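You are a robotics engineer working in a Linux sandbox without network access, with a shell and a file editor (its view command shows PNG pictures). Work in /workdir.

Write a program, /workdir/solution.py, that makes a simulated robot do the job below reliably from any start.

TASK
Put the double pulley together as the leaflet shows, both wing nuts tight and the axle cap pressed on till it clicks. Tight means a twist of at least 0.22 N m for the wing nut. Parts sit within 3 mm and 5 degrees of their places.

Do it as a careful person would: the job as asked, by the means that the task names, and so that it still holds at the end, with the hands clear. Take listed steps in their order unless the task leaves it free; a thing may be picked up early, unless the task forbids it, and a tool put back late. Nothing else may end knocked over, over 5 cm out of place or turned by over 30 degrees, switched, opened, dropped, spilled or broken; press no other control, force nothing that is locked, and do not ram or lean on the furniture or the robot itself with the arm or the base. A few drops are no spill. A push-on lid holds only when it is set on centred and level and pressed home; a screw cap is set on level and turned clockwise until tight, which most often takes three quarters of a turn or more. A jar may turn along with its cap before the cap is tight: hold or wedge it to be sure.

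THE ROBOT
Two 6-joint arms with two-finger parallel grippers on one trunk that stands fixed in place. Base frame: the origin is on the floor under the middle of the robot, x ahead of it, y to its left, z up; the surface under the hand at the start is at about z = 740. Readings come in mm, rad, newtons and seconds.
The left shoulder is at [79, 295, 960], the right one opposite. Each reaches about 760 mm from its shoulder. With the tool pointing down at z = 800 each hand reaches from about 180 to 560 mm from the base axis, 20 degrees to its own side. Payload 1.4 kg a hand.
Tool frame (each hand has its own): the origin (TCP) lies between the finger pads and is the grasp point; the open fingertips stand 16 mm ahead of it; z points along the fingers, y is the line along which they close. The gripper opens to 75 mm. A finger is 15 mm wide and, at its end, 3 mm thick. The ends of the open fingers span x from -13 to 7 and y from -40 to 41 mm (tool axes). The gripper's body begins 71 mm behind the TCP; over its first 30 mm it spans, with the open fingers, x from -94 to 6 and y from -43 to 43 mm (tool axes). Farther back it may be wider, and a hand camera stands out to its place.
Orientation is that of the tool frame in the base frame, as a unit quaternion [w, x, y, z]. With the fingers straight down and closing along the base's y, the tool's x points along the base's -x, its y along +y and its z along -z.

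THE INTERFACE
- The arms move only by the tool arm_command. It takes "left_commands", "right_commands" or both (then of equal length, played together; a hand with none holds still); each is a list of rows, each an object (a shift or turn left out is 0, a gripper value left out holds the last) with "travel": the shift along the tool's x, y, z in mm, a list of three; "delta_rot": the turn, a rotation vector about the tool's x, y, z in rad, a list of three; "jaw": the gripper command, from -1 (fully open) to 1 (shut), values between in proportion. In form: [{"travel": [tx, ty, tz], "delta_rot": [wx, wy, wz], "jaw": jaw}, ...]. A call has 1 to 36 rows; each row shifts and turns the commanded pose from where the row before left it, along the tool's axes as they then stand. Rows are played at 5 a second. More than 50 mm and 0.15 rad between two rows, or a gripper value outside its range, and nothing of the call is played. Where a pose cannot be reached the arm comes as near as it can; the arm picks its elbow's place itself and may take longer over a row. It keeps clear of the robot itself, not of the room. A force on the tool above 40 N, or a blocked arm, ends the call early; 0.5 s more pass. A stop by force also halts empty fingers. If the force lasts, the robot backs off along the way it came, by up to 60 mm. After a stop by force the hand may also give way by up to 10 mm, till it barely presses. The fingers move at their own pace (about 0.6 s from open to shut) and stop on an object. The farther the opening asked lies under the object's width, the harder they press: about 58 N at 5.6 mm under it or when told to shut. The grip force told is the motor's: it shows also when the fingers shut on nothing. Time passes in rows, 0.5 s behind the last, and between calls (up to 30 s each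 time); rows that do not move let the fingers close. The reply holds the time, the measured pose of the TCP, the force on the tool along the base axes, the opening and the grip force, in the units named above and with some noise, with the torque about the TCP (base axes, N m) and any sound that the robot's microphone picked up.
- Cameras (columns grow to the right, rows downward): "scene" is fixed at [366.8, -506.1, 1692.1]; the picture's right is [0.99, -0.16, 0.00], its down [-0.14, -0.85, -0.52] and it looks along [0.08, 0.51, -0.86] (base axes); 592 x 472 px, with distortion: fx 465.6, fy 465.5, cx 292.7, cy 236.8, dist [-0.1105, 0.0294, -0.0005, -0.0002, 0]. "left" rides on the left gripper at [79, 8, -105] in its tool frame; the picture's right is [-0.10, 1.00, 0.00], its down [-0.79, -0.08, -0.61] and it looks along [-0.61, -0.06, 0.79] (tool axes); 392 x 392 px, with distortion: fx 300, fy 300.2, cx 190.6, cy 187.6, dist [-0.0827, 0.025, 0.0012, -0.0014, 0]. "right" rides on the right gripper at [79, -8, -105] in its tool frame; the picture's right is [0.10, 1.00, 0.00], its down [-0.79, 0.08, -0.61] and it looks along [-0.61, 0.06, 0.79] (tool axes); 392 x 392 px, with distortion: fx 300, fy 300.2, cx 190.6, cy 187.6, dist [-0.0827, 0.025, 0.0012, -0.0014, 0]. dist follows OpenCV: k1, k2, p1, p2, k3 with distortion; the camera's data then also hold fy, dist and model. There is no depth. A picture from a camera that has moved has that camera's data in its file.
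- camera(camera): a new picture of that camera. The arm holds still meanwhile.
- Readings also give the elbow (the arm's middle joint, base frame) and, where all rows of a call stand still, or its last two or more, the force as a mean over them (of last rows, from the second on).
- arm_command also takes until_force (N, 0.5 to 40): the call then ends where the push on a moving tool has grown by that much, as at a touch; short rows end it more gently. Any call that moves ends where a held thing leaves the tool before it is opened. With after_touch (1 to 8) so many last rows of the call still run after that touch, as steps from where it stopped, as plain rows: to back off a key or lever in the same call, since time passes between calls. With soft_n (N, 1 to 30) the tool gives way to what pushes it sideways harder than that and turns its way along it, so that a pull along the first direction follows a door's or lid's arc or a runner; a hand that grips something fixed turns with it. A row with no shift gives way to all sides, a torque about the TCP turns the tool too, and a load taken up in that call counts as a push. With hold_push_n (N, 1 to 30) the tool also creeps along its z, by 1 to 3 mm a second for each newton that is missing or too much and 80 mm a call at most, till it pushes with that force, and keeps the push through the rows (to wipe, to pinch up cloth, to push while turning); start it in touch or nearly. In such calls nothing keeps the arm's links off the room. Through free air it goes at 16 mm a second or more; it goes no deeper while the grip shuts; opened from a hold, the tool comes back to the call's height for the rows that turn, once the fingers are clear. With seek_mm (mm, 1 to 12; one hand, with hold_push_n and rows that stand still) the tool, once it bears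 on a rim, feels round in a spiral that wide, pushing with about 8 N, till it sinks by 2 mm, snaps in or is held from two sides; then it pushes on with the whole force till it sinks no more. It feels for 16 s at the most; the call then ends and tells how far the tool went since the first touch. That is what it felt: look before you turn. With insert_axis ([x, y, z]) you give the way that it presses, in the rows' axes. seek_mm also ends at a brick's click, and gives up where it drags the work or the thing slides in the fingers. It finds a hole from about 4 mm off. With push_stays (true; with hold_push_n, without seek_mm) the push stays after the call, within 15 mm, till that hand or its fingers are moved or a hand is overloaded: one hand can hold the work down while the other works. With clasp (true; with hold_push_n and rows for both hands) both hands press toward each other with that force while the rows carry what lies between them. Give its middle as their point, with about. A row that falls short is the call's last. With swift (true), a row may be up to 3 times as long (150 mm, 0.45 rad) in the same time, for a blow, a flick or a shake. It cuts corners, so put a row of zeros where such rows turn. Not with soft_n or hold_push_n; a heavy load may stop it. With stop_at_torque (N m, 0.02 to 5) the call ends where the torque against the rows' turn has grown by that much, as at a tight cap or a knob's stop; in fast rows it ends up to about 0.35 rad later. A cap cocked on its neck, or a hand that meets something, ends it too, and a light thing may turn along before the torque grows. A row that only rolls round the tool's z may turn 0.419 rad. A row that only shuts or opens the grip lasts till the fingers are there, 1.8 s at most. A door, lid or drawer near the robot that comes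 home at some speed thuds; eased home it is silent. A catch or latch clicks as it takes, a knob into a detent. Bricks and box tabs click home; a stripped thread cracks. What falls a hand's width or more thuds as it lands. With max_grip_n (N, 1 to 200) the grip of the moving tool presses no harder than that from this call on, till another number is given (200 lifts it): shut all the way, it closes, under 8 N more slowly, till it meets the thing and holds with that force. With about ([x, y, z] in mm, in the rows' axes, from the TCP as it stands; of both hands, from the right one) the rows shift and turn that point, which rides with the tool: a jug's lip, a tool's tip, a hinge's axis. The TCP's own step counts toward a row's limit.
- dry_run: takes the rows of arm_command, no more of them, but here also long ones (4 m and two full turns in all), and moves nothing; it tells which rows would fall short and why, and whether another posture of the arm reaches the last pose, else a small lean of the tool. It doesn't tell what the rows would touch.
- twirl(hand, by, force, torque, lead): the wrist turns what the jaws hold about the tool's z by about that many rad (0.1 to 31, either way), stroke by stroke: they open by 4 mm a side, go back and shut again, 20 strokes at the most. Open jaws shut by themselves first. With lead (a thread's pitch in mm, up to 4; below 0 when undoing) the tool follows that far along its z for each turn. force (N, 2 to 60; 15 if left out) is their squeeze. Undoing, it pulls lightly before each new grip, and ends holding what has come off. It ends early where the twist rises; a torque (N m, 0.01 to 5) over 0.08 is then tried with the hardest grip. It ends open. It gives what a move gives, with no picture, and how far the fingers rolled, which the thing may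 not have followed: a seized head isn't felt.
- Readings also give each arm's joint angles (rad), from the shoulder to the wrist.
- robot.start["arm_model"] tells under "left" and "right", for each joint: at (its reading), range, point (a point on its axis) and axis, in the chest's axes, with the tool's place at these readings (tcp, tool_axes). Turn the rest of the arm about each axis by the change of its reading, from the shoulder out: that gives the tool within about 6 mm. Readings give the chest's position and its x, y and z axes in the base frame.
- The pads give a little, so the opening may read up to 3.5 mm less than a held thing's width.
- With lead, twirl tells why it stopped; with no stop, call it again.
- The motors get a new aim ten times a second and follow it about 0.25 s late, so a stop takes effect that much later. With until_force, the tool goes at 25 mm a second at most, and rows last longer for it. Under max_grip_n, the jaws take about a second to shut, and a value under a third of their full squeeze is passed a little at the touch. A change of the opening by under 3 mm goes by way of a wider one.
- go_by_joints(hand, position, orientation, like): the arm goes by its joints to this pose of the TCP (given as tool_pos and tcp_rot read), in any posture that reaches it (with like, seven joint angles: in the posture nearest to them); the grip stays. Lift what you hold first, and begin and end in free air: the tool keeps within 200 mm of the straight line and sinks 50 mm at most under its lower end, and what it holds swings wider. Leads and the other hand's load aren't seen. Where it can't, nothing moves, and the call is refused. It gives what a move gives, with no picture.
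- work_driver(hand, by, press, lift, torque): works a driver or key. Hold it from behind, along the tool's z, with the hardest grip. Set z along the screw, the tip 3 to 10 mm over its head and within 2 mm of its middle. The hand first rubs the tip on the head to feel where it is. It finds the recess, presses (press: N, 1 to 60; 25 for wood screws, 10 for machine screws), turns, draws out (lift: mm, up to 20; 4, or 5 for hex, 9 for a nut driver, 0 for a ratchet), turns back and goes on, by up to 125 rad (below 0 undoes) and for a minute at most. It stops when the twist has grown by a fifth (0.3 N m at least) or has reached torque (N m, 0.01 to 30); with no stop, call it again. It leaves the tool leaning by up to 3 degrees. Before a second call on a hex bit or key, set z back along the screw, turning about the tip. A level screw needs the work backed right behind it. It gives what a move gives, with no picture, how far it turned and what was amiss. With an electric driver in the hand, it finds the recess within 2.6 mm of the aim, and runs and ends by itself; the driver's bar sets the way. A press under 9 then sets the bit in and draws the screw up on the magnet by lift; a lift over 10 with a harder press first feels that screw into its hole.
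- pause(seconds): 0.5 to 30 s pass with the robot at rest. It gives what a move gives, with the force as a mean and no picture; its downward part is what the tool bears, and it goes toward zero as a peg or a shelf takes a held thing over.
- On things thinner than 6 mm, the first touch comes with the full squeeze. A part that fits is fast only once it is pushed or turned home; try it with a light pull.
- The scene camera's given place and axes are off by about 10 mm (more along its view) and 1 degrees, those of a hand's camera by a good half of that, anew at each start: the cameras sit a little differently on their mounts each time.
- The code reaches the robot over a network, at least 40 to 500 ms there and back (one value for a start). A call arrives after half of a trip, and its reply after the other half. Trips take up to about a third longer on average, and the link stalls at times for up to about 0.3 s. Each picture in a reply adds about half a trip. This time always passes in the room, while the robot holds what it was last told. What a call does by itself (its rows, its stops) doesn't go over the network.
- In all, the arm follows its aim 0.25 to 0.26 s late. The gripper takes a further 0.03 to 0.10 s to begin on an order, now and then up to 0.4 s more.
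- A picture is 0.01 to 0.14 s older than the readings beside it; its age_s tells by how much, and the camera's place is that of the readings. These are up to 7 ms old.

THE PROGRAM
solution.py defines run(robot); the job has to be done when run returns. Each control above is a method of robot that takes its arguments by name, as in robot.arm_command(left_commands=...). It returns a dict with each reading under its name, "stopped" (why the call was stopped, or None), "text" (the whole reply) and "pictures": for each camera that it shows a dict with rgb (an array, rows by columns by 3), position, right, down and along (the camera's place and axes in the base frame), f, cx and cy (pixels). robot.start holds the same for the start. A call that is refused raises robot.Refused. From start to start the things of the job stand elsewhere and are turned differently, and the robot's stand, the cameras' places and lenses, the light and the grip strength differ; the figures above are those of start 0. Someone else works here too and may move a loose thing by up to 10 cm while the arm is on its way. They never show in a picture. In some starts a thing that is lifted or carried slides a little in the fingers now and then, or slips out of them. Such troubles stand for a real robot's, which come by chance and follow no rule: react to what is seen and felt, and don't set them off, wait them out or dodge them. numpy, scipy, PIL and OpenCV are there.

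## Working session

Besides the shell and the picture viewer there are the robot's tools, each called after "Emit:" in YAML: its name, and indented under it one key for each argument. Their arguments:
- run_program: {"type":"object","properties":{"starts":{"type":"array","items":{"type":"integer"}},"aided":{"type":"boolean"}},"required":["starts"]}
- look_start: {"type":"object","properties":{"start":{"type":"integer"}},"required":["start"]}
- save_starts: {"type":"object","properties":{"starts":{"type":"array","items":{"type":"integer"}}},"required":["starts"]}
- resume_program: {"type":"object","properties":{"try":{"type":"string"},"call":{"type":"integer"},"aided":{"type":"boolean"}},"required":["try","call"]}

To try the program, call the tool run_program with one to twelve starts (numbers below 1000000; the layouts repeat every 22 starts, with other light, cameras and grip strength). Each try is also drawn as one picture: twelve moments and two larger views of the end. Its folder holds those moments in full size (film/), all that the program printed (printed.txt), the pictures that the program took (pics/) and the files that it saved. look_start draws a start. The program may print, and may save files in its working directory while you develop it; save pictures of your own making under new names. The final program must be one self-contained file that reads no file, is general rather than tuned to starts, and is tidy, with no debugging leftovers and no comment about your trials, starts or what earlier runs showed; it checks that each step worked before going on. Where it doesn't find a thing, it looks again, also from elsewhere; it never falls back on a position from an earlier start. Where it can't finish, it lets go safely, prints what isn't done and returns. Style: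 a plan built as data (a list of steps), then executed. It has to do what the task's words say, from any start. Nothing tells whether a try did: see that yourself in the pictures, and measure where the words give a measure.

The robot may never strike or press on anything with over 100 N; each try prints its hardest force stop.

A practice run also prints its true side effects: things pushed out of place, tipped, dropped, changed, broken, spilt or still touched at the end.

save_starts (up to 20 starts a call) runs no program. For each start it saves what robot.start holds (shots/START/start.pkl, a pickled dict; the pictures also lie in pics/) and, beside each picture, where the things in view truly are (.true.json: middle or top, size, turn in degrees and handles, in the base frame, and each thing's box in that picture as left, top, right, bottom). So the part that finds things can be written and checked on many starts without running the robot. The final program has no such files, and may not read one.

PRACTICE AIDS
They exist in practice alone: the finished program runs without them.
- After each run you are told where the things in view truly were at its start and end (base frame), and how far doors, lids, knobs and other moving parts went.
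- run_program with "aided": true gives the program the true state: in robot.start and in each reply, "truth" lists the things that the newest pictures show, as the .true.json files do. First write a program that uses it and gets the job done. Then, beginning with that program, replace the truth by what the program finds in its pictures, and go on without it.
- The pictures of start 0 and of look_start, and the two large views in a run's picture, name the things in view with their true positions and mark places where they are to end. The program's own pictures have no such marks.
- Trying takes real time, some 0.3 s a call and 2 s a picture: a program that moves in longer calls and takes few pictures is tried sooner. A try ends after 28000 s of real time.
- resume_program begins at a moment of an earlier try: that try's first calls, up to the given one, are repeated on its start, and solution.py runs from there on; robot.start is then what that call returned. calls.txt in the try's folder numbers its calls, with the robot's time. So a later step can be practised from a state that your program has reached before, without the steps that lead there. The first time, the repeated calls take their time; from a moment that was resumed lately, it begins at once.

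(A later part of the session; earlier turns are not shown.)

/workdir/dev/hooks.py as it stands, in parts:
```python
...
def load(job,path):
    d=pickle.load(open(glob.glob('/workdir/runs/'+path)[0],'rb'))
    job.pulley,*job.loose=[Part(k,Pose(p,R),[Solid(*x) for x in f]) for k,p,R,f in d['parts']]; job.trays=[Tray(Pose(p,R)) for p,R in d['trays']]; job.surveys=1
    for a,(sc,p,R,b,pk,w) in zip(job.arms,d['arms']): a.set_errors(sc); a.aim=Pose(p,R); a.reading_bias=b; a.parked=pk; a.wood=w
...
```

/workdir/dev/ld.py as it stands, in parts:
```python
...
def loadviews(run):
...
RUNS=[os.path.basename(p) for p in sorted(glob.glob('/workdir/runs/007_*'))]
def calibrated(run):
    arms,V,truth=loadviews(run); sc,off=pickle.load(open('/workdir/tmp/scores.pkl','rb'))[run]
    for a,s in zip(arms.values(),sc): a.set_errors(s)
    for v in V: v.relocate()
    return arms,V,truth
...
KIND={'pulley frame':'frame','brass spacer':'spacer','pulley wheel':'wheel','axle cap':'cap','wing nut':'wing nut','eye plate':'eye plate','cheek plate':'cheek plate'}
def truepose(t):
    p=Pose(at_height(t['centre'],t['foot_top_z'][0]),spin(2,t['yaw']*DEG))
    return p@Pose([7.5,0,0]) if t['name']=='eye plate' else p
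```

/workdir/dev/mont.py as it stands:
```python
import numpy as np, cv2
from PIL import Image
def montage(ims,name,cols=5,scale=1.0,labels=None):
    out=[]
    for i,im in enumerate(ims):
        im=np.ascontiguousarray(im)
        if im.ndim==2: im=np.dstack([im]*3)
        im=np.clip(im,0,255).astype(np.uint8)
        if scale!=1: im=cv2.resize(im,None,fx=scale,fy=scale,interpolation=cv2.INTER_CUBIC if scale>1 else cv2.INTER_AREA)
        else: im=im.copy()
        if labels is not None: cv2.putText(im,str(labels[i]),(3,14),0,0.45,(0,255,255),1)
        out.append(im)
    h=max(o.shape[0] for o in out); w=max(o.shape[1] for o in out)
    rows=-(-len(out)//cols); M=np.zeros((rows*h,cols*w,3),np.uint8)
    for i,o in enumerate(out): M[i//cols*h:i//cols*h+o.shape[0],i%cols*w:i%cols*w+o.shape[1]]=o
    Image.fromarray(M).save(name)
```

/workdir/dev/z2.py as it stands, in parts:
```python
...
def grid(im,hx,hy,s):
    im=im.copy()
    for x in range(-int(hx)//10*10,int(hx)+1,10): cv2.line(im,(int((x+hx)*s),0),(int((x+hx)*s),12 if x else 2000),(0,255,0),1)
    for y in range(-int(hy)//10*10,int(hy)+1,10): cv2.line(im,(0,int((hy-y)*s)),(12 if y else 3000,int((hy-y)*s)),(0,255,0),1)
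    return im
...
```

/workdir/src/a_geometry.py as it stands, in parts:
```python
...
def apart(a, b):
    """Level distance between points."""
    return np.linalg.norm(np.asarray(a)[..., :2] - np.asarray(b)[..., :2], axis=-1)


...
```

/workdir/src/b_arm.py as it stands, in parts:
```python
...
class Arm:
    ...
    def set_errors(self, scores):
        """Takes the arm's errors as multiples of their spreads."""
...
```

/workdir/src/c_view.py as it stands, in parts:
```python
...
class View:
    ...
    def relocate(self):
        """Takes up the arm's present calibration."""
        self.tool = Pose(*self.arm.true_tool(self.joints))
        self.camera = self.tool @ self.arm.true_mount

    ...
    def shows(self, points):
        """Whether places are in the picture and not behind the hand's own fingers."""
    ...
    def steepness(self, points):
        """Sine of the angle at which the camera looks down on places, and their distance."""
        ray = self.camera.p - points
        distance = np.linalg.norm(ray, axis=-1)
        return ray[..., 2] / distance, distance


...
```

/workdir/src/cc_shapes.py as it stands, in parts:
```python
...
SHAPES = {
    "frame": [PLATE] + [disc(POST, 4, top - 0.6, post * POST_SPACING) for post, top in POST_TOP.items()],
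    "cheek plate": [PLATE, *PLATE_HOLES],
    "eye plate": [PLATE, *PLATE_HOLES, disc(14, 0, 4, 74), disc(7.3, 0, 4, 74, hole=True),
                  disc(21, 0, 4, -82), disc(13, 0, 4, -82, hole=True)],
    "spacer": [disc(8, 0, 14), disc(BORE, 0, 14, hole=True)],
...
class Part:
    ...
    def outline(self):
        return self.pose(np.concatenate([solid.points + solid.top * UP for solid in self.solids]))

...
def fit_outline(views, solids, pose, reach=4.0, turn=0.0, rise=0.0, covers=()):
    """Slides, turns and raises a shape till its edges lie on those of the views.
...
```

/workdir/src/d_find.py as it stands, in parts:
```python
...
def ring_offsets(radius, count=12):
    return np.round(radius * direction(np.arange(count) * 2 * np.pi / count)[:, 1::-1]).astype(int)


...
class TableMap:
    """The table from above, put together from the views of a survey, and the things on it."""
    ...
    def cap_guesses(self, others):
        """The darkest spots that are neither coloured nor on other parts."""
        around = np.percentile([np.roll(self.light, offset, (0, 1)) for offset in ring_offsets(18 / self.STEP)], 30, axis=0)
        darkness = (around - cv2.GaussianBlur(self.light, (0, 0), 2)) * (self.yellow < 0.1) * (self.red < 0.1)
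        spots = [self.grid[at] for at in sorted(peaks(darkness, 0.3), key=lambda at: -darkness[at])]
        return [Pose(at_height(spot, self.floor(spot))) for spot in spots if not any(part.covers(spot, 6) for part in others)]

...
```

```bash
cd /workdir; stat -c '%y %n' $(ls runs/015*/ov/* | sed -n '1p;$p') | cut -c12-19,36-; grep -v "fit wing\|fit cap" runs/015*/trace.txt | sed 's/      / /; s/  */ /g' | cut -c1-230 | tail -n +12
```

```text
11:57:30 runs/015_start4/ov/0002_wingnut.jpg
12:10:08 runs/015_start4/ov/0083_cap.jpg
[10 702s] r fly 13 [286.99 -38.83 834.91] h-241.4 lag [-0.15 -0.47 -0.47] F [-0.8 -0.3 0.2] Mz -0.04 w 14.8 
[10 702s] line_up wing nut right held [ 1.67 0. 16.44] lean 6 cost 0.77 [0. 0. 0.]
[11 704s] r steer 3 [287.89 -36.89 822.23] h-240.9 lag [0.65 0.99 0.53] F [ 0.3 -0.5 0.1] Mz -0.03 w 14.8 
[12 704s] fit frame [287.1 11.15 740.3 ] 88.7 d [-1.06 -0.5 -0.5 ] -0.0 s=0.53
[13 706s] r steer 2 [285.73 -39.31 814.9 ] h-240.7 lag [0.17 0.53 0.66] F [-0.6 -0.6 0.3] Mz -0.03 w 14.8 
[14 707s] r steer 2 [285. -39.76 810.1 ] h-240.8 lag [-1.11 -0.42 -0.64] F [ 0. -0.3 0.1] Mz 0.02 w 14.8 
[15 707s] fit frame [286.98 10.68 741.6 ] 88.9 d [-0.12 -0.47 1.3 ] 0.3 s=0.54
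[16 709s] r steer 2 [286.06 -40.33 810.44] h-240.9 lag [-1.22 -1.38 -0.29] F [-0.8 -0.5 0.3] Mz -0.01 w 14.8 
[17 709s] fit frame [288.08 10.13 741.6 ] 88.7 d [ 1.1 -0.55 0. ] -0.2 s=0.56
[18 711s] r steer 2 [287.23 -39.81 809.71] h-240.7 lag [-0.98 -1.43 -0.95] F [ 0.7 -0.3 0.4] Mz 0.05 w 14.8 
[19 711s] fit frame [287.99 10.48 741.2 ] 88.7 d [-0.09 0.35 -0.4 ] 0.0 s=0.55
[20 714s] r find_post 5 [288.03 -39.54 805.88] h-240.7 lag [-0.16 -1.14 3.25] F [-1.5 0.1 2. ] Mz 0.02 w 14.8 
[21 719s] r g 20 [284.13 -39.77 804.97] h-29.6 lag [-4.06 -1.39 2.23] F [ 0.2 -0.5 2.2] Mz 0.03 w 14.8 
[22 720s] r start_nut 2 [284.03 -39.66 805.37] h-29.8 lag [-4.16 -1.29 -1.37] F [ 0.4 -1.2 1.6] Mz 0.06 w 14.8 
[23 722s] r let_go 2 [284.92 -39.57 805.54] h-30.4 lag [-3.26 -1.19 -1.17] F [ 0.8 -1. 0.2] Mz 0.01 w 27.8 
[24 723s] r let_go 4 [285.79 -37.32 834.82] h-30.5 lag [-2.36 0.81 -3.87] F [ 0.8 -0.4 -0.2] Mz 0.03 w 27.8 
[25 723s] fit frame [288.49 10.02 740.2 ] 85.3 d [ 0.5 -0.47 -1. ] -3.4 s=0.53
[25 723s] NUT 47.0 149.87210914298583
[25 723s] TRUTH [('pulley', [289.0, 11.0, 766.0], 86.0, [740.0, 792.0]), ('wing n', [285.0, -39.0, 797.0], -31.0, [787.0, 807.0])]
[25 723s] CHECKPOINT g
[25 723s] tighten -1
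[26 726s] r rise 2 [284.42 -36.17 847.18] h-30.7 lag [-1.44 1.25 -2.82] F [-0.2 -0.4 0.7] Mz 0.03 w 27.8 
[27 729s] r fly 8 [283.49 -38.77 829.07] h-0.3 lag [-0.98 1.18 0.96] F [-0.3 -0.7 1.1] Mz -0.01 w 51.8 
[28 729s] fit frame [288.05 9.51 741.5 ] 85.1 d [-0.45 -0.5 1.3 ] -0.2 s=0.56
[28 729s] hold_ring 1
[29 737s] l fly 29 [294.96 101.2 803.98] h-94.6 lag [-0.74 1.78 1.19] F [-0.3 0.2 0.6] Mz 0.04 w 65.9 
[30 738s] l steer 4 [297.25 98.93 773.52] h-94.6 lag [ 0.83 1.23 -0.06] F [-0.3 -0.4 -0.3] Mz -0.02 w 65.9 
[31 740s] l steer 3 [294.27 99.14 762.85] h-95.3 lag [-0.62 0.94 -0.01] F [-0.5 1.3 0.6] Mz -0.01 w 65.9 
[32 742s] l hold_ring 2 [293.14 99.56 761.55] h-95.1 lag [-1.72 1.34 -1.31] F [-1.4 0.5 1. ] Mz 0.04 w 41.0 
[33 742s] fit frame [288.05 9.57 741.3 ] 84.9 d [-0. 0.06 -0.2 ] -0.2 s=0.57
[33 742s] NUT 46.0 148.646530971583
[33 742s] TRUTH [('pulley', [289.0, 11.0, 766.0], 86.0, [740.0, 792.0]), ('wing n', [285.0, -39.0, 797.0], -31.0, [787.0, 807.0])]
[34 750s] r tighten 27 [283.58 -40.08 823.41] h-211.8 lag [-0.1 0.18 -2.99] F [1.4 0.7 0.2] Mz -0.01 w 51.8 
[35 751s] r steer 4 [284.43 -38.87 805.13] h-211.4 lag [0.7 1.54 0.95] F [0.7 0.8 0.5] Mz 0.01 w 51.8 
[36 756s] r g 14 [282.43 -40.18 803.25] h-40.4 lag [-1.22 0.05 1.88] F [ 0. -2.4 1.6] Mz 0.07 w 14.8 
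[37 758s] r g 10 [285.07 -40.77 799.03] h-220.8 lag [ 1.41 -0.53 -2.34] F [ 1.9 1. -1.2] Mz -0.02 w 51.8 
[38 764s] r g 13 [280.79 -39.38 798.96] h-39.1 lag [-2.92 0.95 -2.42] F [-0.6 -1.1 0.3] Mz 0.14 w 14.9 
[39 767s] r g 10 [284.58 -41.77 798.87] h-219.2 lag [ 0.9 -1.52 -2.48] F [-1. -0.1 -0.1] Mz 0.01 w 51.8 
[40 771s] r g 13 [279.91 -38.58 798.95] h-40.2 lag [-3.82 1.75 -2.42] F [ 1.4 0.5 -0.1] Mz 0.04 w 14.8 
[41 774s] r g 10 [283.97 -41.59 798.62] h-220.7 lag [ 0.31 -1.33 -2.75] F [ 0.5 0.5 -0.5] Mz 0.0 w 51.8 
[42 778s] r g 13 [279.52 -38.68 798.48] h-39.9 lag [-4.22 1.65 -2.92] F [-0.6 0. -0.2] Mz 0.05 w 14.8 
[43 781s] r g 10 [284.5 -41.5 798.6] h-220.5 lag [ 0.81 -1.22 -2.75] F [ 0.6 -0.3 -0.3] Mz -0.01 w 51.8 
[44 785s] r g 13 [278.63 -38.01 798.33] h-39.5 lag [-5.12 2.35 -3.02] F [-0.7 1.3 0.9] Mz 0.06 w 14.8 
[45 788s] r g 10 [285.98 -42.46 799.02] h-220.2 lag [ 2.3 -2.22 -2.37] F [ 0.6 1.4 -0.3] Mz -0.06 w 51.8 
[46 793s] r g 13 [278.92 -38.78 798.17] h-39.2 lag [-4.82 1.55 -3.22] F [ 0.4 0.7 -1. ] Mz 0.09 w 14.6 
[47 796s] r g 10 [284.26 -42.07 798.7 ] h-219.7 lag [ 0.6 -1.82 -2.68] F [ 0.6 -0.6 0.5] Mz 0.01 w 51.6 
[48 800s] r g 13 [277.66 -37.61 798.27] h-39.6 lag [-6.12 2.75 -3.12] F [-0.3 0.4 0.2] Mz 0.06 w 14.0 
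[49 803s] r g 10 [284.55 -40.97 798.79] h-220.1 lag [ 0.9 -0.72 -2.57] F [0.5 0.4 0.4] Mz 0.01 w 52.0 
[50 807s] r g 13 [278.84 -38.29 798.47] h-39.6 lag [-4.92 2.05 -2.92] F [1. 0.5 0.2] Mz 0.03 w 14.2 
[51 810s] r g 10 [284.01 -41.99 798.63] h-220.1 lag [ 0.3 -1.72 -2.77] F [0.3 0.2 0. ] Mz -0.01 w 52.1 
[52 817s] r g 25 [277.75 -38.21 798.46] h-39.5 lag [-6.02 2.15 -2.92] F [-0.3 -0.4 0.3] Mz 0.07 w 14.2 
[53 821s] r g 10 [283.91 -41.9 798.5 ] h-219.9 lag [ 0.2 -1.62 -2.87] F [0.4 0.3 0. ] Mz 0.0 w 52.1 
[54 828s] r g 25 [278.05 -38.22 798.26] h-39.3 lag [-5.72 2.15 -3.12] F [ 0.5 -0.5 0. ] Mz 0.09 w 14.0 
[55 832s] r g 10 [283.15 -41.22 798.51] h-219.7 lag [-0.6 -0.92 -2.87] F [0.6 1.5 0.3] Mz -0.02 w 52.0 
[56 839s] r g 25 [278.82 -38.8 798.25] h-39.6 lag [-4.92 1.55 -3.12] F [ 1.3 0.5 -0.6] Mz 0.1 w 14.2 
[57 842s] r g 10 [284.43 -42.39 798.91] h-219.7 lag [ 0.7 -2.12 -2.47] F [ 0.1 0.3 -0.3] Mz 0.04 w 52.1 
[58 851s] r g 25 [274. -37.6 798.06] h-30.1 lag [0. 0. 0.] F [ 0.2 -0.3 0.1] Mz 0.01 w 14.0 stopped in row 24 (right hand): the torque grew by the amount asked; the commanded pose is now the measured on 
[58 851s] STATE -30.05895384478528 0.0 [-0.09, 0.12, 0.01] left [-0.2, -0.1, 0.8] [0.02, 0.09, -0.01] time: 850.8
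left_tool_pos: [295.3, 95.7, 761.5]
left_tcp_rot
[59 851s] TRUTH [('pulley', [286.0, 10.0, 766.0], 83.0, [740.0, 792.0]), ('wing n', [280.0, -39.0, 790.0], -9.0, [779.0, 800.0])]
[60 853s] r tighten 3 [274.29 -37.66 798.09] h-30.2 lag [ 0.3 -0.07 0.03] F [ 0.3 0. -0.3] Mz 0.03 w 14.0 
[60 853s] STATE -30.200277427458783 -0.14143692020994542 [0.0, 0.07, 0.03] left [0.0, 0.6, 0.1] [-0.02, 0.07, -0.05] time: 852.8
left_tool_pos: [295.3, 95.7, 761.5]
left_tcp_rot
[61 854s] r EXPERIMENT 2 [274.36 -37.66 798.22] h-31.1 lag [ 0.4 -0.07 0.23] F [1.9 1.2 0.6] Mz 0.17 w 14.0 
[61 854s] STATE -31.143453734990374 1.9145212791566009 [-0.1, 0.16, 0.17] left [0.6, 0.2, 2.1] [0.08, 0.05, -0.24] time: 854.1
left_tool_pos: [295.4, 95.6, 761.6]
left_tcp_rot
[62 855s] r EXPERIMENT 2 [274.32 -37.55 798.23] h-33.3 lag [0.4 0.03 0.33] F [0.3 0.4 1.1] Mz 0.23 w 14.0 
[62 855s] STATE -33.3135447245944 2.741275217911593 [0.02, 0.09, 0.23] left [0.9, 1.0, 0.2] [0.03, 0.1, -0.2] time: 855.4
left_tool_pos: [295.4, 95.6, 761.6]
left_tcp_rot
[63 857s] r EXPERIMENT 2 [274.07 -37.02 798.29] h-36.7 lag [0.2 0.53 0.53] F [ 0.9 -0.8 1. ] Mz 0.27 w 14.0 
[63 857s] STATE -36.68510427846112 2.36513971633863 [-0.01, 0.15, 0.27] left [0.9, 0.7, 0.2] [0.02, 0.05, -0.23] time: 856.7
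left_tool_pos: [295.5, 95.6, 761.6]
left_tcp_rot
[64 858s] r EXPERIMENT 2 [274.15 -36.7 798.52] h-39.1 lag [0.3 0.83 0.83] F [ 1. -0.6 -0.1] Mz 0.25 w 14.0 
[64 858s] STATE -39.11167037416602 2.9354870721975037 [0.1, 0.07, 0.25] left [1.9, -0.3, 1.0] [-0.03, 0.04, -0.22] time: 858.0
left_tool_pos: [295.5, 95.6, 761.6]
left_tcp_rot
[65 859s] r EXPERIMENT 2 [274.1 -36.39 798.54] h-42.3 lag [0.3 1.13 1.03] F [ 2. -0.7 0.2] Mz 0.25 w 14.0 
[65 859s] STATE -42.302627736582885 2.738873291023709 [0.04, 0.15, 0.25] left [-0.5, 0.1, 0.2] [-0.02, 0.01, -0.25] time: 859.2
left_tool_pos: [295.5, 95.6, 761.6]
left_tcp_rot
[66 860s] r EXPERIMENT 2 [274.26 -36.14 798.54] h-45.4 lag [0.5 1.33 1.13] F [ 1.5 -0.6 0.9] Mz 0.32 w 14.0 
[66 860s] STATE -45.38964832795275 2.6479189994482026 [0.07, 0.1, 0.32] left [0.0, 0.7, 0.3] [-0.02, 0.02, -0.26] time: 860.5
left_tool_pos: [295.6, 95.6, 761.6]
left_tcp_rot
[67 862s] r EXPERIMENT 2 [274.21 -36.12 798.28] h-48.4 lag [0.5 1.33 1.03] F [ 0.7 -0.4 1.6] Mz 0.33 w 14.0 
[67 862s] STATE -48.41533204800854 2.6156432110935293 [-0.09, 0.21, 0.33] left [-0.3, 1.7, 0.7] [-0.01, 0.03, -0.42] time: 861.8
left_tool_pos: [295.7, 95.4, 761.7]
left_tcp_rot
[68 863s] r EXPERIMENT 2 [273.71 -35.63 798.24] h-51.3 lag [0. 1.83 1.13] F [ 1. -1.2 2.6] Mz 0.31 w 14.0 
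[68 863s] STATE -51.332478732483835 2.6931034347039935 [0.1, 0.06, 0.31] left [-0.1, 0.5, 0.2] [0.0, 0.13, -0.27] time: 863.1
left_tool_pos: [295.8, 95.3, 761.7]
left_tcp_rot
[69 863s] TRUTH [('pulley', [286.0, 10.0, 767.0], 83.0, [740.0, 793.0]), ('wing n', [279.0, -39.0, 790.0], -30.0, [780.0, 800.0])]
[70 865s] r EXPERIMENT 2 [274.32 -36.07 798.28] h-51.3 lag [0.65 1.35 1.17] F [1.3 1.3 0.2] Mz 0.02 w 14.0 
[70 865s] STATE -51.336606025435046 -0.004682166294228308 [-0.11, 0.26, 0.02] left [-0.9, 0.7, 1.0] [0.08, -0.1, -0.15] time: 865.0
left_tool_pos: [295.8, 95.3, 761.8]
left_tcp_rot
[71 867s] r tighten 2 [273.74 -36.69 798.41] h-51.4 lag [0.05 0.75 1.27] F [ 0.2 0.9 -0.1] Mz -0.03 w 52.0 
[72 868s] r tighten 4 [273.41 -37.44 826.85] h-51.3 lag [-0.25 -0.35 -2.43] F [ 0.2 -0.2 0.4] Mz 0.0 w 52.0 
[73 868s] fit frame [285.48 9.48 740.6 ] 83.4 d [-2.57 -0.09 -0.7 ] -1.5 s=0.53
[73 868s] NUT 40.0 151.78242138840795
[73 868s] TRUTH [('pulley', [286.0, 10.0, 766.0], 83.0, [740.0, 792.0]), ('wing n', [280.0, -39.0, 790.0], -29.0, [779.0, 800.0])]
[74 871s] l tighten 2 [292.15 98.35 762.25] h-96.0 lag [-2.72 0.14 -0.61] F [ 0.3 0.2 -0.2] Mz -0.02 w 65.0 
[75 873s] r rise 3 [272.48 -37.32 847.6 ] h-51.2 lag [-0.84 0.12 -2.4 ] F [ 0.1 0.4 -0.2] Mz -0.01 w 52.0 
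[76 875s] l rise 6 [288.88 99.6 845.91] h-96.3 lag [-3.28 1.22 -4.07] F [-0.5 0.5 0.1] Mz 0.02 w 65.0 
[77 881s] l fly 28 [251.73 490.64 921.25] h44.4 lag [ 0.83 -0.26 1.22] F [ 0. 0.3 -0.2] Mz 0.0 w 75.0 
[77 881s] CHECKPOINT g
[78 883s] l run 2 [251.63 490.54 921.15] h44.4 lag [ 0.73 -0.36 1.12] F [0.6 0.3 0.4] Mz 0.04 w 75.0 
[79 885s] r run 2 [273.35 -37.48 849.01] h-51.3 lag [ 0.06 -0.08 -1. ] F [-0.3 -0.4 -1.1] Mz -0.01 w 72.0 
[79 885s] pick_up cap right held [ 0. 0. 16.] lean 0 cost 0.34
[80 886s] l fly 3 [251.63 490.54 920.85] h44.4 lag [ 0.73 -0.36 0.82] F [0.3 0.1 1.1] Mz 0.0 w 75.0 
[82 897s] r fly 42 [ 167.7 -619.87 791.13] h-71.2 lag [ 1. -2.11 3.23] F [-0.5 0.1 1.3] Mz -0.02 w 36.0 
[83 897s] FAILED Traceback (most recent call last):
 File "solution.py", line 1480, in go
 try: f(*a); save(job,f.__name__)
 ~^^^^
 File "solution.py", line 1483, in cap
 part=job.nearest('cap'); grasp=job.take(part); arm=grasp.arm
 ~~~~~~~~^^^^^^
 File "solution.py", line 1211, in take
 if self.pick_up(part, found[0]):
 ~~~~~~~~~~~~^^^^^^^^^^^^^^^^
 File "solution.py", line 1448, in g
 return f(s,*a,**k)
 File "solution.py", line 1148, in pick_up
 self.refit(arm.look(), part)
 ~~~~~~~~~~^^^^^^^^^^^^^^^^^^
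 File "solution.py", line 1135, in refit
 raise Lost(f"the {part.kind} is not where it was")
<run_path>.Lost: the cap is not where it was

[84 899s] r rise 5 [ 168.7 -619.07 847.52] h-71.2 lag [ 0.95 0.62 -2.58] F [-0.2 -0.6 -0.2] Mz -0.03 w 36.0 
[85 902s] r fly 10 [ 251.23 -492.5 922.01] h-45.3 lag [ 0.25 -1.65 2.02] F [ 0. -0.5 1. ] Mz -0.01 w 75.0 
```

```bash
cd /workdir; cat > dev/s8.py <<'E'
exec(open('/workdir/dev/ld.py').read())
def surveyed(run):
    if run.startswith('007'): return calibrated(run)
    arms,V,truth=loadviews(run); V=V[:44]; d=pickle.load(open(sorted(glob.glob(f'runs/{run}/ck_*.pkl'),key=lambda f:int(f.split('_')[-1][:-4]))[0],'rb'))
    for a,x in zip(arms.values(),d['arms']): a.set_errors(x[0]); a.wood=x[5]
    for v in V: v.relocate()
    return arms,V,truth
if __name__=='__main__':
  for run in (RUNS+['013_start2','013_start4','013_start7','013_start9'])[int(sys.argv[1])::2]:
    arms,V,truth=surveyed(run); T=TableMap(V); parts=[Part(KIND[t['name']],truepose(t)) for t in truth if t['name'] in KIND and t['name']!='axle cap']
    cap=[t['centre'] for t in truth if t['name']=='axle cap'][0]; out=[]
    around = np.percentile([np.roll(T.light, o, (0, 1)) for o in ring_offsets(9)], 30, axis=0); L=cv2.GaussianBlur(T.light,(0,0),2)
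    for i,g in enumerate(T.cap_guesses(parts)[:14]):
        at=tuple(((g.p-T.grid[0,0])[:2]/2).round().astype(int)); 
        worth=np.array([np.divide(*v.steepness(g.p))*v.shows(Part('cap',g).outline()).mean()**2 for v in V]); p,s=fit_outline([V[worth.argmax()]],SHAPES['cap'],g,4)
        if apart(g.p,cap)<10 or s>0.4: out.append(f"{'*' if apart(g.p,cap)<10 else ''}#{i} {g.p[:2].astype(int)} d{around[at]-L[at]:.2f} L{L[at]:.1f} s{s:.2f}")
    print(run,*out,sep=' | ',flush=True)
E
export OMP_NUM_THREADS=1; python dev/s8.py 0 > tmp/o0 2>&1 & python dev/s8.py 1 > tmp/o1 2>&1; wait; cat tmp/o0 tmp/o1
```

```text
007_start0 | *#1 [582 240] d0.90 L-1.0 s0.48 | #4 [ 610 -488] d0.40 L-0.9 s0.44
007_start11 | *#0 [ 550 -174] d1.02 L-1.1 s0.49
007_start13 | *#0 [ 426 -314] d0.97 L-0.9 s0.67 | #5 [480 184] d0.52 L-0.9 s0.42
007_start3 | *#0 [ 610 -508] d1.19 L-1.2 s0.41
007_start5 | *#1 [ 526 -314] d0.74 L-0.9 s0.70 | #2 [ 576 -482] d0.46 L-1.0 s0.40 | #4 [570 380] d0.42 L-0.8 s0.40 | #5 [ 414 -482] d0.38 L-0.8 s0.42 | #7 [ 380 -482] d0.35 L-0.8 s0.43
007_start7 | *#0 [ 296 -112] d0.95 L-0.9 s0.74 | #2 [172 -78] d0.71 L-1.0 s0.45
013_start2 | *#0 [ 558 -188] d1.03 L-1.0 s0.72 | #1 [ 174 -634] d0.74 L-0.9 s0.41 | #3 [472 432] d0.67 L-0.8 s0.44 | #5 [ 198 -596] d0.56 L-0.7 s0.42
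013_start7 | *#0 [ 292 -112] d0.90 L-0.9 s0.51
007_start10 | *#5 [ 412 -528] d0.77 L-0.7 s0.66
007_start12 | #0 [170 -94] d1.33 L-1.7 s0.43 | *#1 [ 542 -354] d1.04 L-1.0 s0.50 | #2 [176  86] d0.77 L-1.1 s0.49
007_start2 | *#0 [ 558 -186] d1.00 L-0.9 s0.60 | #6 [364 498] d0.39 L-0.3 s0.43 | #7 [ 532 -482] d0.35 L-0.7 s0.41 | #8 [568 402] d0.34 L-0.7 s0.45
007_start4 | *#0 [ 396 -152] d0.85 L-1.1 s0.49
007_start6 | *#0 [ 688 -256] d1.52 L-1.4 s0.45 | #1 [490 378] d0.49 L-0.7 s0.46 | #9 [390 498] d0.37 L-0.5 s0.48
007_start9 | *#1 [ 400 -274] d0.76 L-0.8 s0.57
013_start4 | #0 [ 170 -616] d1.02 L-1.2 s0.43 | *#4 [ 396 -152] d0.79 L-1.0 s0.49 | #5 [ 184 -596] d0.72 L-1.0 s0.47 | #7 [ 206 -626] d0.52 L-0.7 s0.43 | #8 [ 480 -122] d0.49 L-0.7 s0.42
013_start9 | *#1 [ 398 -274] d0.77 L-0.9 s0.53 | #2 [474 280] d0.66 L-0.9 s0.42 | #3 [576 268] d0.66 L-1.0 s0.45
```

```bash
cd /workdir; ls; wc -l src/*.py dev/*.py; cat src/a_geometry.py src/b_arm.py
```

```text
__pycache__
dev
pics
runs
shots
solution.py
src
start0
tmp
   136 src/a_geometry.py
   260 src/b_arm.py
   102 src/c_view.py
   151 src/cc_shapes.py
   207 src/d_find.py
   113 src/e_calibrate.py
    86 src/f_grasp.py
   263 src/g_handle.py
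    84 src/h_fasten.py
    62 dev/base0.py
    25 dev/c1.py
    53 dev/c2.py
    17 dev/c3.py
    26 dev/c4.py
    59 dev/c5.py
    10 dev/c6.py
    12 dev/cap1.py
    24 dev/cov.py
    24 dev/cov2.py
    21 dev/dims.py
    46 dev/e1.py
    29 dev/e2.py
    26 dev/e3.py
    11 dev/e4.py
    30 dev/f1.py
    34 dev/f2.py
    12 dev/g1.py
    19 dev/g2.py
    14 dev/g3.py
    16 dev/g4.py
    13 dev/h1.py
    20 dev/h2.py
    39 dev/h3.py
    43 dev/hooks.py
    38 dev/k1.py
    20 dev/k2.py
    22 dev/lay.py
    55 dev/ld.py
    10 dev/m.py
    16 dev/mont.py
    18 dev/p1.py
    22 dev/s1.py
    19 dev/s2.py
    14 dev/s3.py
    14 dev/s4.py
     7 dev/s5.py
    22 dev/s6.py
    13 dev/s7.py
    17 dev/s8.py
     9 dev/t1.py
    17 dev/t2.py
    18 dev/t3.py
    15 dev/t4.py
    59 dev/vis0.py
    14 dev/wrap.py
    23 dev/x1.py
    31 dev/x2.py
    14 dev/x3.py
    10 dev/x4.py
    11 dev/x5.py
    27 dev/x6.py
    38 dev/x7.py
    77 dev/xbase.py
     9 dev/z1.py
    24 dev/z2.py
  2790 total
"""Puts the double pulley together as its leaflet shows.

Both hands first survey the table. The survey finds the parts and also calibrates each
arm and its camera. The frame is then set where both hands reach it, and the steps of
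PLAN (at the end of the file) are carried out, each one checked before the next.

Lengths are in mm, angles in rad, forces in N; places are in the robot's base frame.
"""
from dataclasses import dataclass, field, replace
from itertools import permutations, product

import cv2
import numpy as np
from scipy import ndimage, spatial
from scipy.spatial.transform import Rotation

DEG = np.pi / 180


class Trouble(Exception):
    """A step did not work out."""


class Slipped(Trouble):
    """A part has left the hand that held it."""


class Lost(Trouble):
    """A part is not where it was last seen."""


# --------------------------------------------------------------------------- geometry

UP = np.array([0.0, 0.0, 1.0])
FINGERS_DOWN = np.diag([-1.0, 1.0, -1.0])


def spin(axis, angle):
    """Rotation matrix about base axis 0, 1 or 2, or a stack of them."""
    angle = np.asarray(angle, float)
    i, j, k = axis, (axis + 1) % 3, (axis + 2) % 3
    matrix = np.zeros(angle.shape + (3, 3))
    matrix[..., i, i] = 1
    matrix[..., j, j] = matrix[..., k, k] = np.cos(angle)
    matrix[..., k, j] = np.sin(angle)
    matrix[..., j, k] = -np.sin(angle)
    return matrix


def rotation(vector):
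    return Rotation.from_rotvec(vector).as_matrix()


def rotation_vector(matrix):
    return Rotation.from_matrix(matrix).as_rotvec()


def direction(angle):
    """Level unit vector(s) at that angle from the x axis."""
    angle = np.asarray(angle, float)
    return np.stack([np.cos(angle), np.sin(angle), np.zeros_like(angle)], -1)


def bearing(vector):
    return np.arctan2(vector[1], vector[0])


def wrapped(angle, period=2 * np.pi):
    return (angle + period / 2) % period - period / 2


def apart(a, b):
    """Level distance between points."""
    return np.linalg.norm(np.asarray(a)[..., :2] - np.asarray(b)[..., :2], axis=-1)


def at_height(point, z):
    return np.array([point[0], point[1], z], float)


def attitude(heading, lean=0.0, toward=None):
    """Fingers down, the camera looking along heading, the fingertips leant toward a bearing."""
    toward = heading if toward is None else toward
    return spin(2, toward) @ spin(1, -lean) @ spin(2, heading - toward) @ FINGERS_DOWN


class Pose:
    """A place p and axes R; pose @ pose chains two, pose(points) maps points."""

    def __init__(self, p, R=np.eye(3)):
        self.p, self.R = np.array(p, float), np.array(R, float)

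    def __matmul__(self, other):
        return Pose(self.p + self.R @ other.p, self.R @ other.R)

    def __call__(self, points):
        return np.asarray(points, float) @ self.R.T + self.p

    def __add__(self, shift):
        return Pose(self.p + shift, self.R)

    def inverse(self):
        return Pose(-self.R.T @ self.p, self.R.T)

    @property
    def yaw(self):
        return bearing(self.R[:, 0])

    @property
    def heading(self):
        """Of a tool: the way that its camera looks."""
        return bearing(self.R[:, 1]) - np.pi / 2


def distinct(poses):
    """The poses without those that are much like an earlier one."""
    kept = []
    for pose in poses:
        if all(np.linalg.norm(pose.p - other.p) > 3 or abs(wrapped(pose.yaw - other.yaw)) > 3 * DEG for other in kept):
            kept.append(pose)
    return kept


def rectangle(half):
    """Points all round a level rectangle about the origin."""
    corners = np.array([[1, 1], [-1, 1], [-1, -1], [1, -1], [1, 1]]) * half
    return np.array([np.interp(np.arange(0, 4, 1 / 80), range(5), column) for column in [*corners.T, np.zeros(5)]]).T


def least_squares(residuals, x, rounds=1, step=1e-3):
    """Gauss-Newton steps with a numerical Jacobian."""
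    for _ in range(rounds):
        now = residuals(x)
        jacobian = np.array([residuals(x + d) - now for d in np.eye(len(x)) * step]).T / step
        x = x - np.linalg.solve(jacobian.T @ jacobian, jacobian.T @ now)
    return x


# --------------------------------------------------------------------------- the arms

UPPER_ARM, FOREARM, WRIST = 264.0, np.array([-60.0, 0.0, 245.0]), 74.0
SHOULDER_OUT, HAND = 20.0, np.array([44.0, 0.0, 166.3])
JOINT_LOW = np.array([-2.4, -1.50, 0.52, -1.50, -1.45, -2.0])
JOINT_HIGH = np.array([2.4, 2.00, 3.00, 1.50, 1.45, 2.0])
TIP = 16.0                      # the fingertips' lead over the grasp point
FULL_OPENING = 75.0
OPEN_TIPS = np.array([[6.0, -39.15, 15.7], [6.0, 39.15, 15.7]])     # the corners that the camera sees
ROW_TRAVEL, ROW_TURN, ROWS_PER_CALL = 45.0, 0.14, 36
CRUISE = 850.0                  # height of the tool on its way across the table

# What calibration finds out about an arm: (usual value, spread) of each figure.
ERROR_MODEL = {
    "zero": (np.zeros(6), np.array([0.7, 1.2, 1.2, 3, 3, 3]) * DEG),
    "sag": (np.array([0.08, -0.12, 0.95, 0.2]) * DEG, np.array([0.02, 0.04, 0.15, 0.1]) * DEG),
    "shift": (np.zeros(3), np.full(3, 4.0)),
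    "tilt": (np.array([0.25, -0.55]) * DEG, np.full(2, 0.3 * DEG)),
    "camera_shift": (np.zeros(3), np.full(3, 5.0)),
    "camera_turn": (np.zeros(3), np.full(3, 0.5 * DEG)),
}
ERROR_COUNT = sum(len(usual) for usual, _ in ERROR_MODEL.values())
MID_POSTURE = np.array([0.0, 0.8, 1.6, 0.74, 0.0, 0.0])


def forward(q):
    """Place and axes of the tool, seen from the arm's base, for joint angles q (one set or a stack)."""
    axes = spin(2, q[..., 0])
    place = axes @ [SHOULDER_OUT, 0, 0]
    for bend, link in ((q[..., 1], [0, 0, UPPER_ARM]), (q[..., 2], FOREARM),
                       (q[..., 3] - np.pi, [0, 0, -WRIST])):
        axes = axes @ spin(1, bend)
        place = place + axes @ link
    axes = axes @ spin(0, q[..., 4]) @ FINGERS_DOWN @ spin(2, q[..., 5])
    return place + axes @ HAND, axes


def wrist_angles(axes):
    """Pitch, side lean and roll of tool axes that are given in the arm's own plane."""
    pitch, side = np.arctan2(axes[0, 2], -axes[2, 2]), np.arcsin(np.clip(axes[1, 2], -1, 1))
    rest = (spin(1, -pitch) @ spin(0, side) @ FINGERS_DOWN).T @ axes
    return pitch, side, np.arctan2(rest[1, 0], rest[0, 0])


def joints_for(base, pose):
    """Joint angles for a tool pose; the elbow comes out straight where it is too far."""
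    pose = base.inverse() @ pose
    wrist = pose(-HAND)
    swing = bearing(wrist)
    pitch, side, roll = wrist_angles(spin(2, -swing) @ pose.R)
    out = np.hypot(*wrist[:2]) - WRIST * np.sin(pitch) - SHOULDER_OUT
    up = wrist[2] + WRIST * np.cos(pitch)
    forearm = np.linalg.norm(FOREARM)
    cosine = (out ** 2 + up ** 2 - UPPER_ARM ** 2 - forearm ** 2) / (2 * UPPER_ARM * forearm)
    bend = np.arccos(np.clip(cosine, -1, 1))
    shoulder = np.arctan2(out, up) - np.arctan2(forearm * np.sin(bend), UPPER_ARM + forearm * np.cos(bend))
    elbow = bend + np.arctan2(-FOREARM[0], FOREARM[2])
    return np.array([swing, shoulder, elbow, np.pi - pitch - shoulder - elbow, side, roll])


def joint_errors(q, errors):
    """How far the links truly stand from the motors' readings: zero points and sag."""
    shoulder, elbow = q[..., 1], q[..., 1] + q[..., 2]
    pitch = np.pi - elbow - q[..., 3]
    on_elbow = 1.55 * np.sin(pitch) + 0.0186 * (FOREARM[2] * np.sin(elbow) + FOREARM[0] * np.cos(elbow)) - 4.5
    on_shoulder = on_elbow + 0.0294 * UPPER_ARM * np.sin(shoulder) - 4.0
    total = np.broadcast_to(errors["zero"], q.shape).copy()
    total[..., 1:5] += errors["sag"] * np.stack([on_shoulder, on_elbow, np.sin(pitch), np.sin(q[..., 4])], -1)
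    return total


class Arm:
    """One arm with its hand. Poses are true ones unless they are called read or aim."""

    def __init__(self, robot, name):
        self.robot, self.name = robot, name
        self.side = side = 1 if name == "left" else -1
        self.base = Pose([60, 300 * side, 960])
        self.mount = Pose([79.2, 7.75 * side, -104.7], Rotation.from_matrix(np.array(
            [[-0.0974 * side, 0.9952, 0], [-0.7867, -0.077 * side, -0.6125],
             [-0.6096, -0.0597 * side, 0.7905]]).T).as_matrix())
        self.set_errors(np.zeros(ERROR_COUNT))
        self.reply = robot.start
        self.reading_bias, self.wood = np.zeros(3), np.zeros(3)
        self.aim = self.read_pose()
        self.parked = False

    # Calibration

    def set_errors(self, scores):
        """Takes the arm's errors as multiples of their spreads."""
        self.scores, self.errors, at = np.array(scores), {}, 0
        for key, (usual, spread) in ERROR_MODEL.items():
            self.errors[key] = usual + spread * scores[at:at + len(usual)]
            at += len(usual)
        tilt = rotation(np.r_[self.errors["tilt"] * [self.side, 1], 0])
        drift = tilt @ forward(MID_POSTURE + self.errors["zero"])[0] - forward(MID_POSTURE)[0]
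        self.true_base = Pose(self.base.p + self.errors["shift"] - drift, tilt)
        self.true_mount = Pose(self.mount.p + self.errors["camera_shift"],
                               rotation(self.errors["camera_turn"]) @ self.mount.R)

    def true_tool(self, q):
        place, axes = forward(q + joint_errors(q, self.errors))
        return self.true_base(place), self.true_base.R @ axes

    def read_joints_for(self, pose):
        true = joints_for(self.true_base, pose)
        return true - joint_errors(true - joint_errors(true, self.errors), self.errors)

    def as_read(self, pose):
        return self.base @ Pose(*forward(self.read_joints_for(pose)))

    def room(self, pose):
        """How far the joints stay from their working limits; below zero is out of reach."""
        q = self.read_joints_for(pose)
        return min((q - JOINT_LOW).min(), (JOINT_HIGH - q).min())

    # Readings

    def read_pose(self):
        w, x, y, z = self.reply[f"{self.name}_tcp_rot"]
        return Pose(self.reply[f"{self.name}_tool_pos"] + self.reading_bias,
                    Rotation.from_quat([x, y, z, w]).as_matrix())

    @property
    def pose(self):
        return Pose(*self.true_tool(joints_for(self.base, self.read_pose())))

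    @property
    def opening(self):
        return self.reply[f"{self.name}_width"]

    @property
    def force(self):
        return np.array(self.reply[f"{self.name}_force"])

    @property
    def torque(self):
        """With which something resists a clockwise turn of the hand."""
        return self.reply[f"{self.name}_moment"][2]

    def bearing_of(self, point):
        return bearing(point - self.base.p)

    def look(self):
        picture = self.robot.camera(camera=self.name)["pictures"][self.name]
        axes = np.array([picture["right"], picture["down"], picture["along"]]).T
        tool = Pose(picture["position"], Rotation.from_matrix(axes).as_matrix()) @ self.mount.inverse()
        self.reading_bias += 0.3 * (tool.p - self.read_pose().p)
        return View(self, picture, joints_for(self.base, tool))

    # Motion

    def play(self, aims, opening=None, **options):
        """Plays one row for each aim. Tells whether all were played without a stop."""
        self.parked = False
        for first in range(0, len(aims), ROWS_PER_CALL):
            rows = []
            for aim in aims[first:first + ROWS_PER_CALL]:
                step, self.aim = self.aim.inverse() @ aim, aim
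                rows.append({"travel": step.p.round(4).tolist(),
                             "delta_rot": rotation_vector(step.R).round(7).tolist()})
                if opening is not None:
                    rows[-1]["jaw"] = float(np.clip(1 - 2 * opening / FULL_OPENING, -1, 1))
            self.reply = self.robot.arm_command(**{f"{self.name}_commands": rows}, **options)
            stopped = self.reply["stopped"]
            if stopped or "hold_push_n" in options or "out of reach" in self.reply["text"]:
                self.aim = self.read_pose()
            if stopped and "left the tool" in stopped:
                raise Slipped(f"it slipped out of the {self.name} hand")
            if stopped:
                return False
        return True

    def move(self, aims, opening=None):
        """Plays rows that are not meant to be stopped, and comes to rest."""
        if not self.play(aims + aims[-1:], opening):
            raise Trouble(f"the {self.name} arm was {self.reply['stopped']}")

    def to_polar(self, pose):
        offset = pose.p - self.base.p
        swing = bearing(offset)
        return np.r_[swing, np.hypot(*offset[:2]), offset[2], wrist_angles(spin(2, -swing) @ pose.R)]

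    def from_polar(self, polar):
        swing, out, up, pitch, side, roll = polar
        return Pose(self.base.p + out * direction(swing) + up * UP,
                    spin(2, swing) @ spin(1, -pitch) @ spin(0, side) @ FINGERS_DOWN @ spin(2, roll))

    def route(self, start, goal, travel):
        """Aims that lead round the arm's base from one pose to another, easing in and out."""
        a, b = self.to_polar(start), self.to_polar(goal)
        change = np.abs(b - a)
        length = np.linalg.norm([change[0] * max(a[1], b[1]), change[1], change[2]])
        count = int(1.35 * max(length / travel, (change[0] + np.linalg.norm(change[3:])) / ROW_TURN)) + 1
        share = np.arange(1, count + 1) / count
        aims = []
        for part in share - 0.3 * np.sin(2 * np.pi * share) / (2 * np.pi):
            polar = a + part * (b - a)
            while self.read_joints_for(self.from_polar(polar))[2] < JOINT_LOW[2] - 0.04 and polar[1] > 200:
                polar[1] -= 1
            aims.append(self.as_read(self.from_polar(polar)))
        return aims

    def go(self, *goals, travel=ROW_TRAVEL, opening=None):
        """Moves through free air by way of these poses."""
        start, aims = Pose(*self.true_tool(joints_for(self.base, self.aim))), []
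        for goal in goals:
            aims += self.route(start, goal, travel)
            start = goal
        self.move(aims, opening)

    def rise(self):
        if self.pose.p[2] < CRUISE - 15:
            self.go(Pose(at_height(self.pose.p, CRUISE), self.pose.R), travel=25)

    def fly(self, goal, opening=None):
        """Rises clear of everything on the table, crosses it and comes down to a pose."""
        self.rise()
        self.go(Pose(at_height(goal.p, max(CRUISE, goal.p[2] + 12)), goal.R), goal, travel=35, opening=opening)

    def steer(self, goal, travel=10.0, level=False):
        """Moves the aim by what the tool is short of the goal, which also takes up friction."""
        now, wanted = self.read_pose(), self.as_read(goal)
        shift, turn = wanted.p - now.p, rotation_vector(wanted.R @ now.R.T)
        self.shift(at_height(shift, 0) if level else shift, travel, turn)

    def shift(self, shift, travel=10.0, turn=np.zeros(3)):
        count = int(max(np.linalg.norm(shift) / travel, np.linalg.norm(turn) / ROW_TURN)) + 1
        self.move([Pose(self.aim.p + shift * share, rotation(turn * share) @ self.aim.R)
                   for share in np.arange(1, count + 1) / count])

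    def lag(self):
        """How far the tool stays above its aim; this grows as it presses on something."""
        return self.read_pose().p[2] - self.aim.p[2]

    def touch_down(self, most):
        """Goes on down till the tool bears lightly on something. Tells whether it does."""
        free = self.lag()
        for _ in range(int(np.ceil(most / 4))):
            self.shift(-4 * UP, travel=2.1)
            if self.lag() > free + 3:
                return True
        return False

    def set_jaws(self, opening):
        self.move([self.aim], opening)

    def twist(self, centre, start, end, opening, step, **options):
        """Sets the jaws, then turns the upright hand about a point from one heading to another."""
        headings = np.linspace(start, end, int(abs(end - start) / step) + 2)[1:]
        aims = [self.as_read(Pose(centre, attitude(heading))) for heading in headings]
        return self.play([self.aim] + aims + aims[-1:], opening, swift=step > ROW_TURN, **options)

    def park(self):
        if not self.parked:
            self.fly(self.from_polar([45 * DEG * self.side, 270, -40, 0, 0, 0]), FULL_OPENING)
            self.parked = True
```

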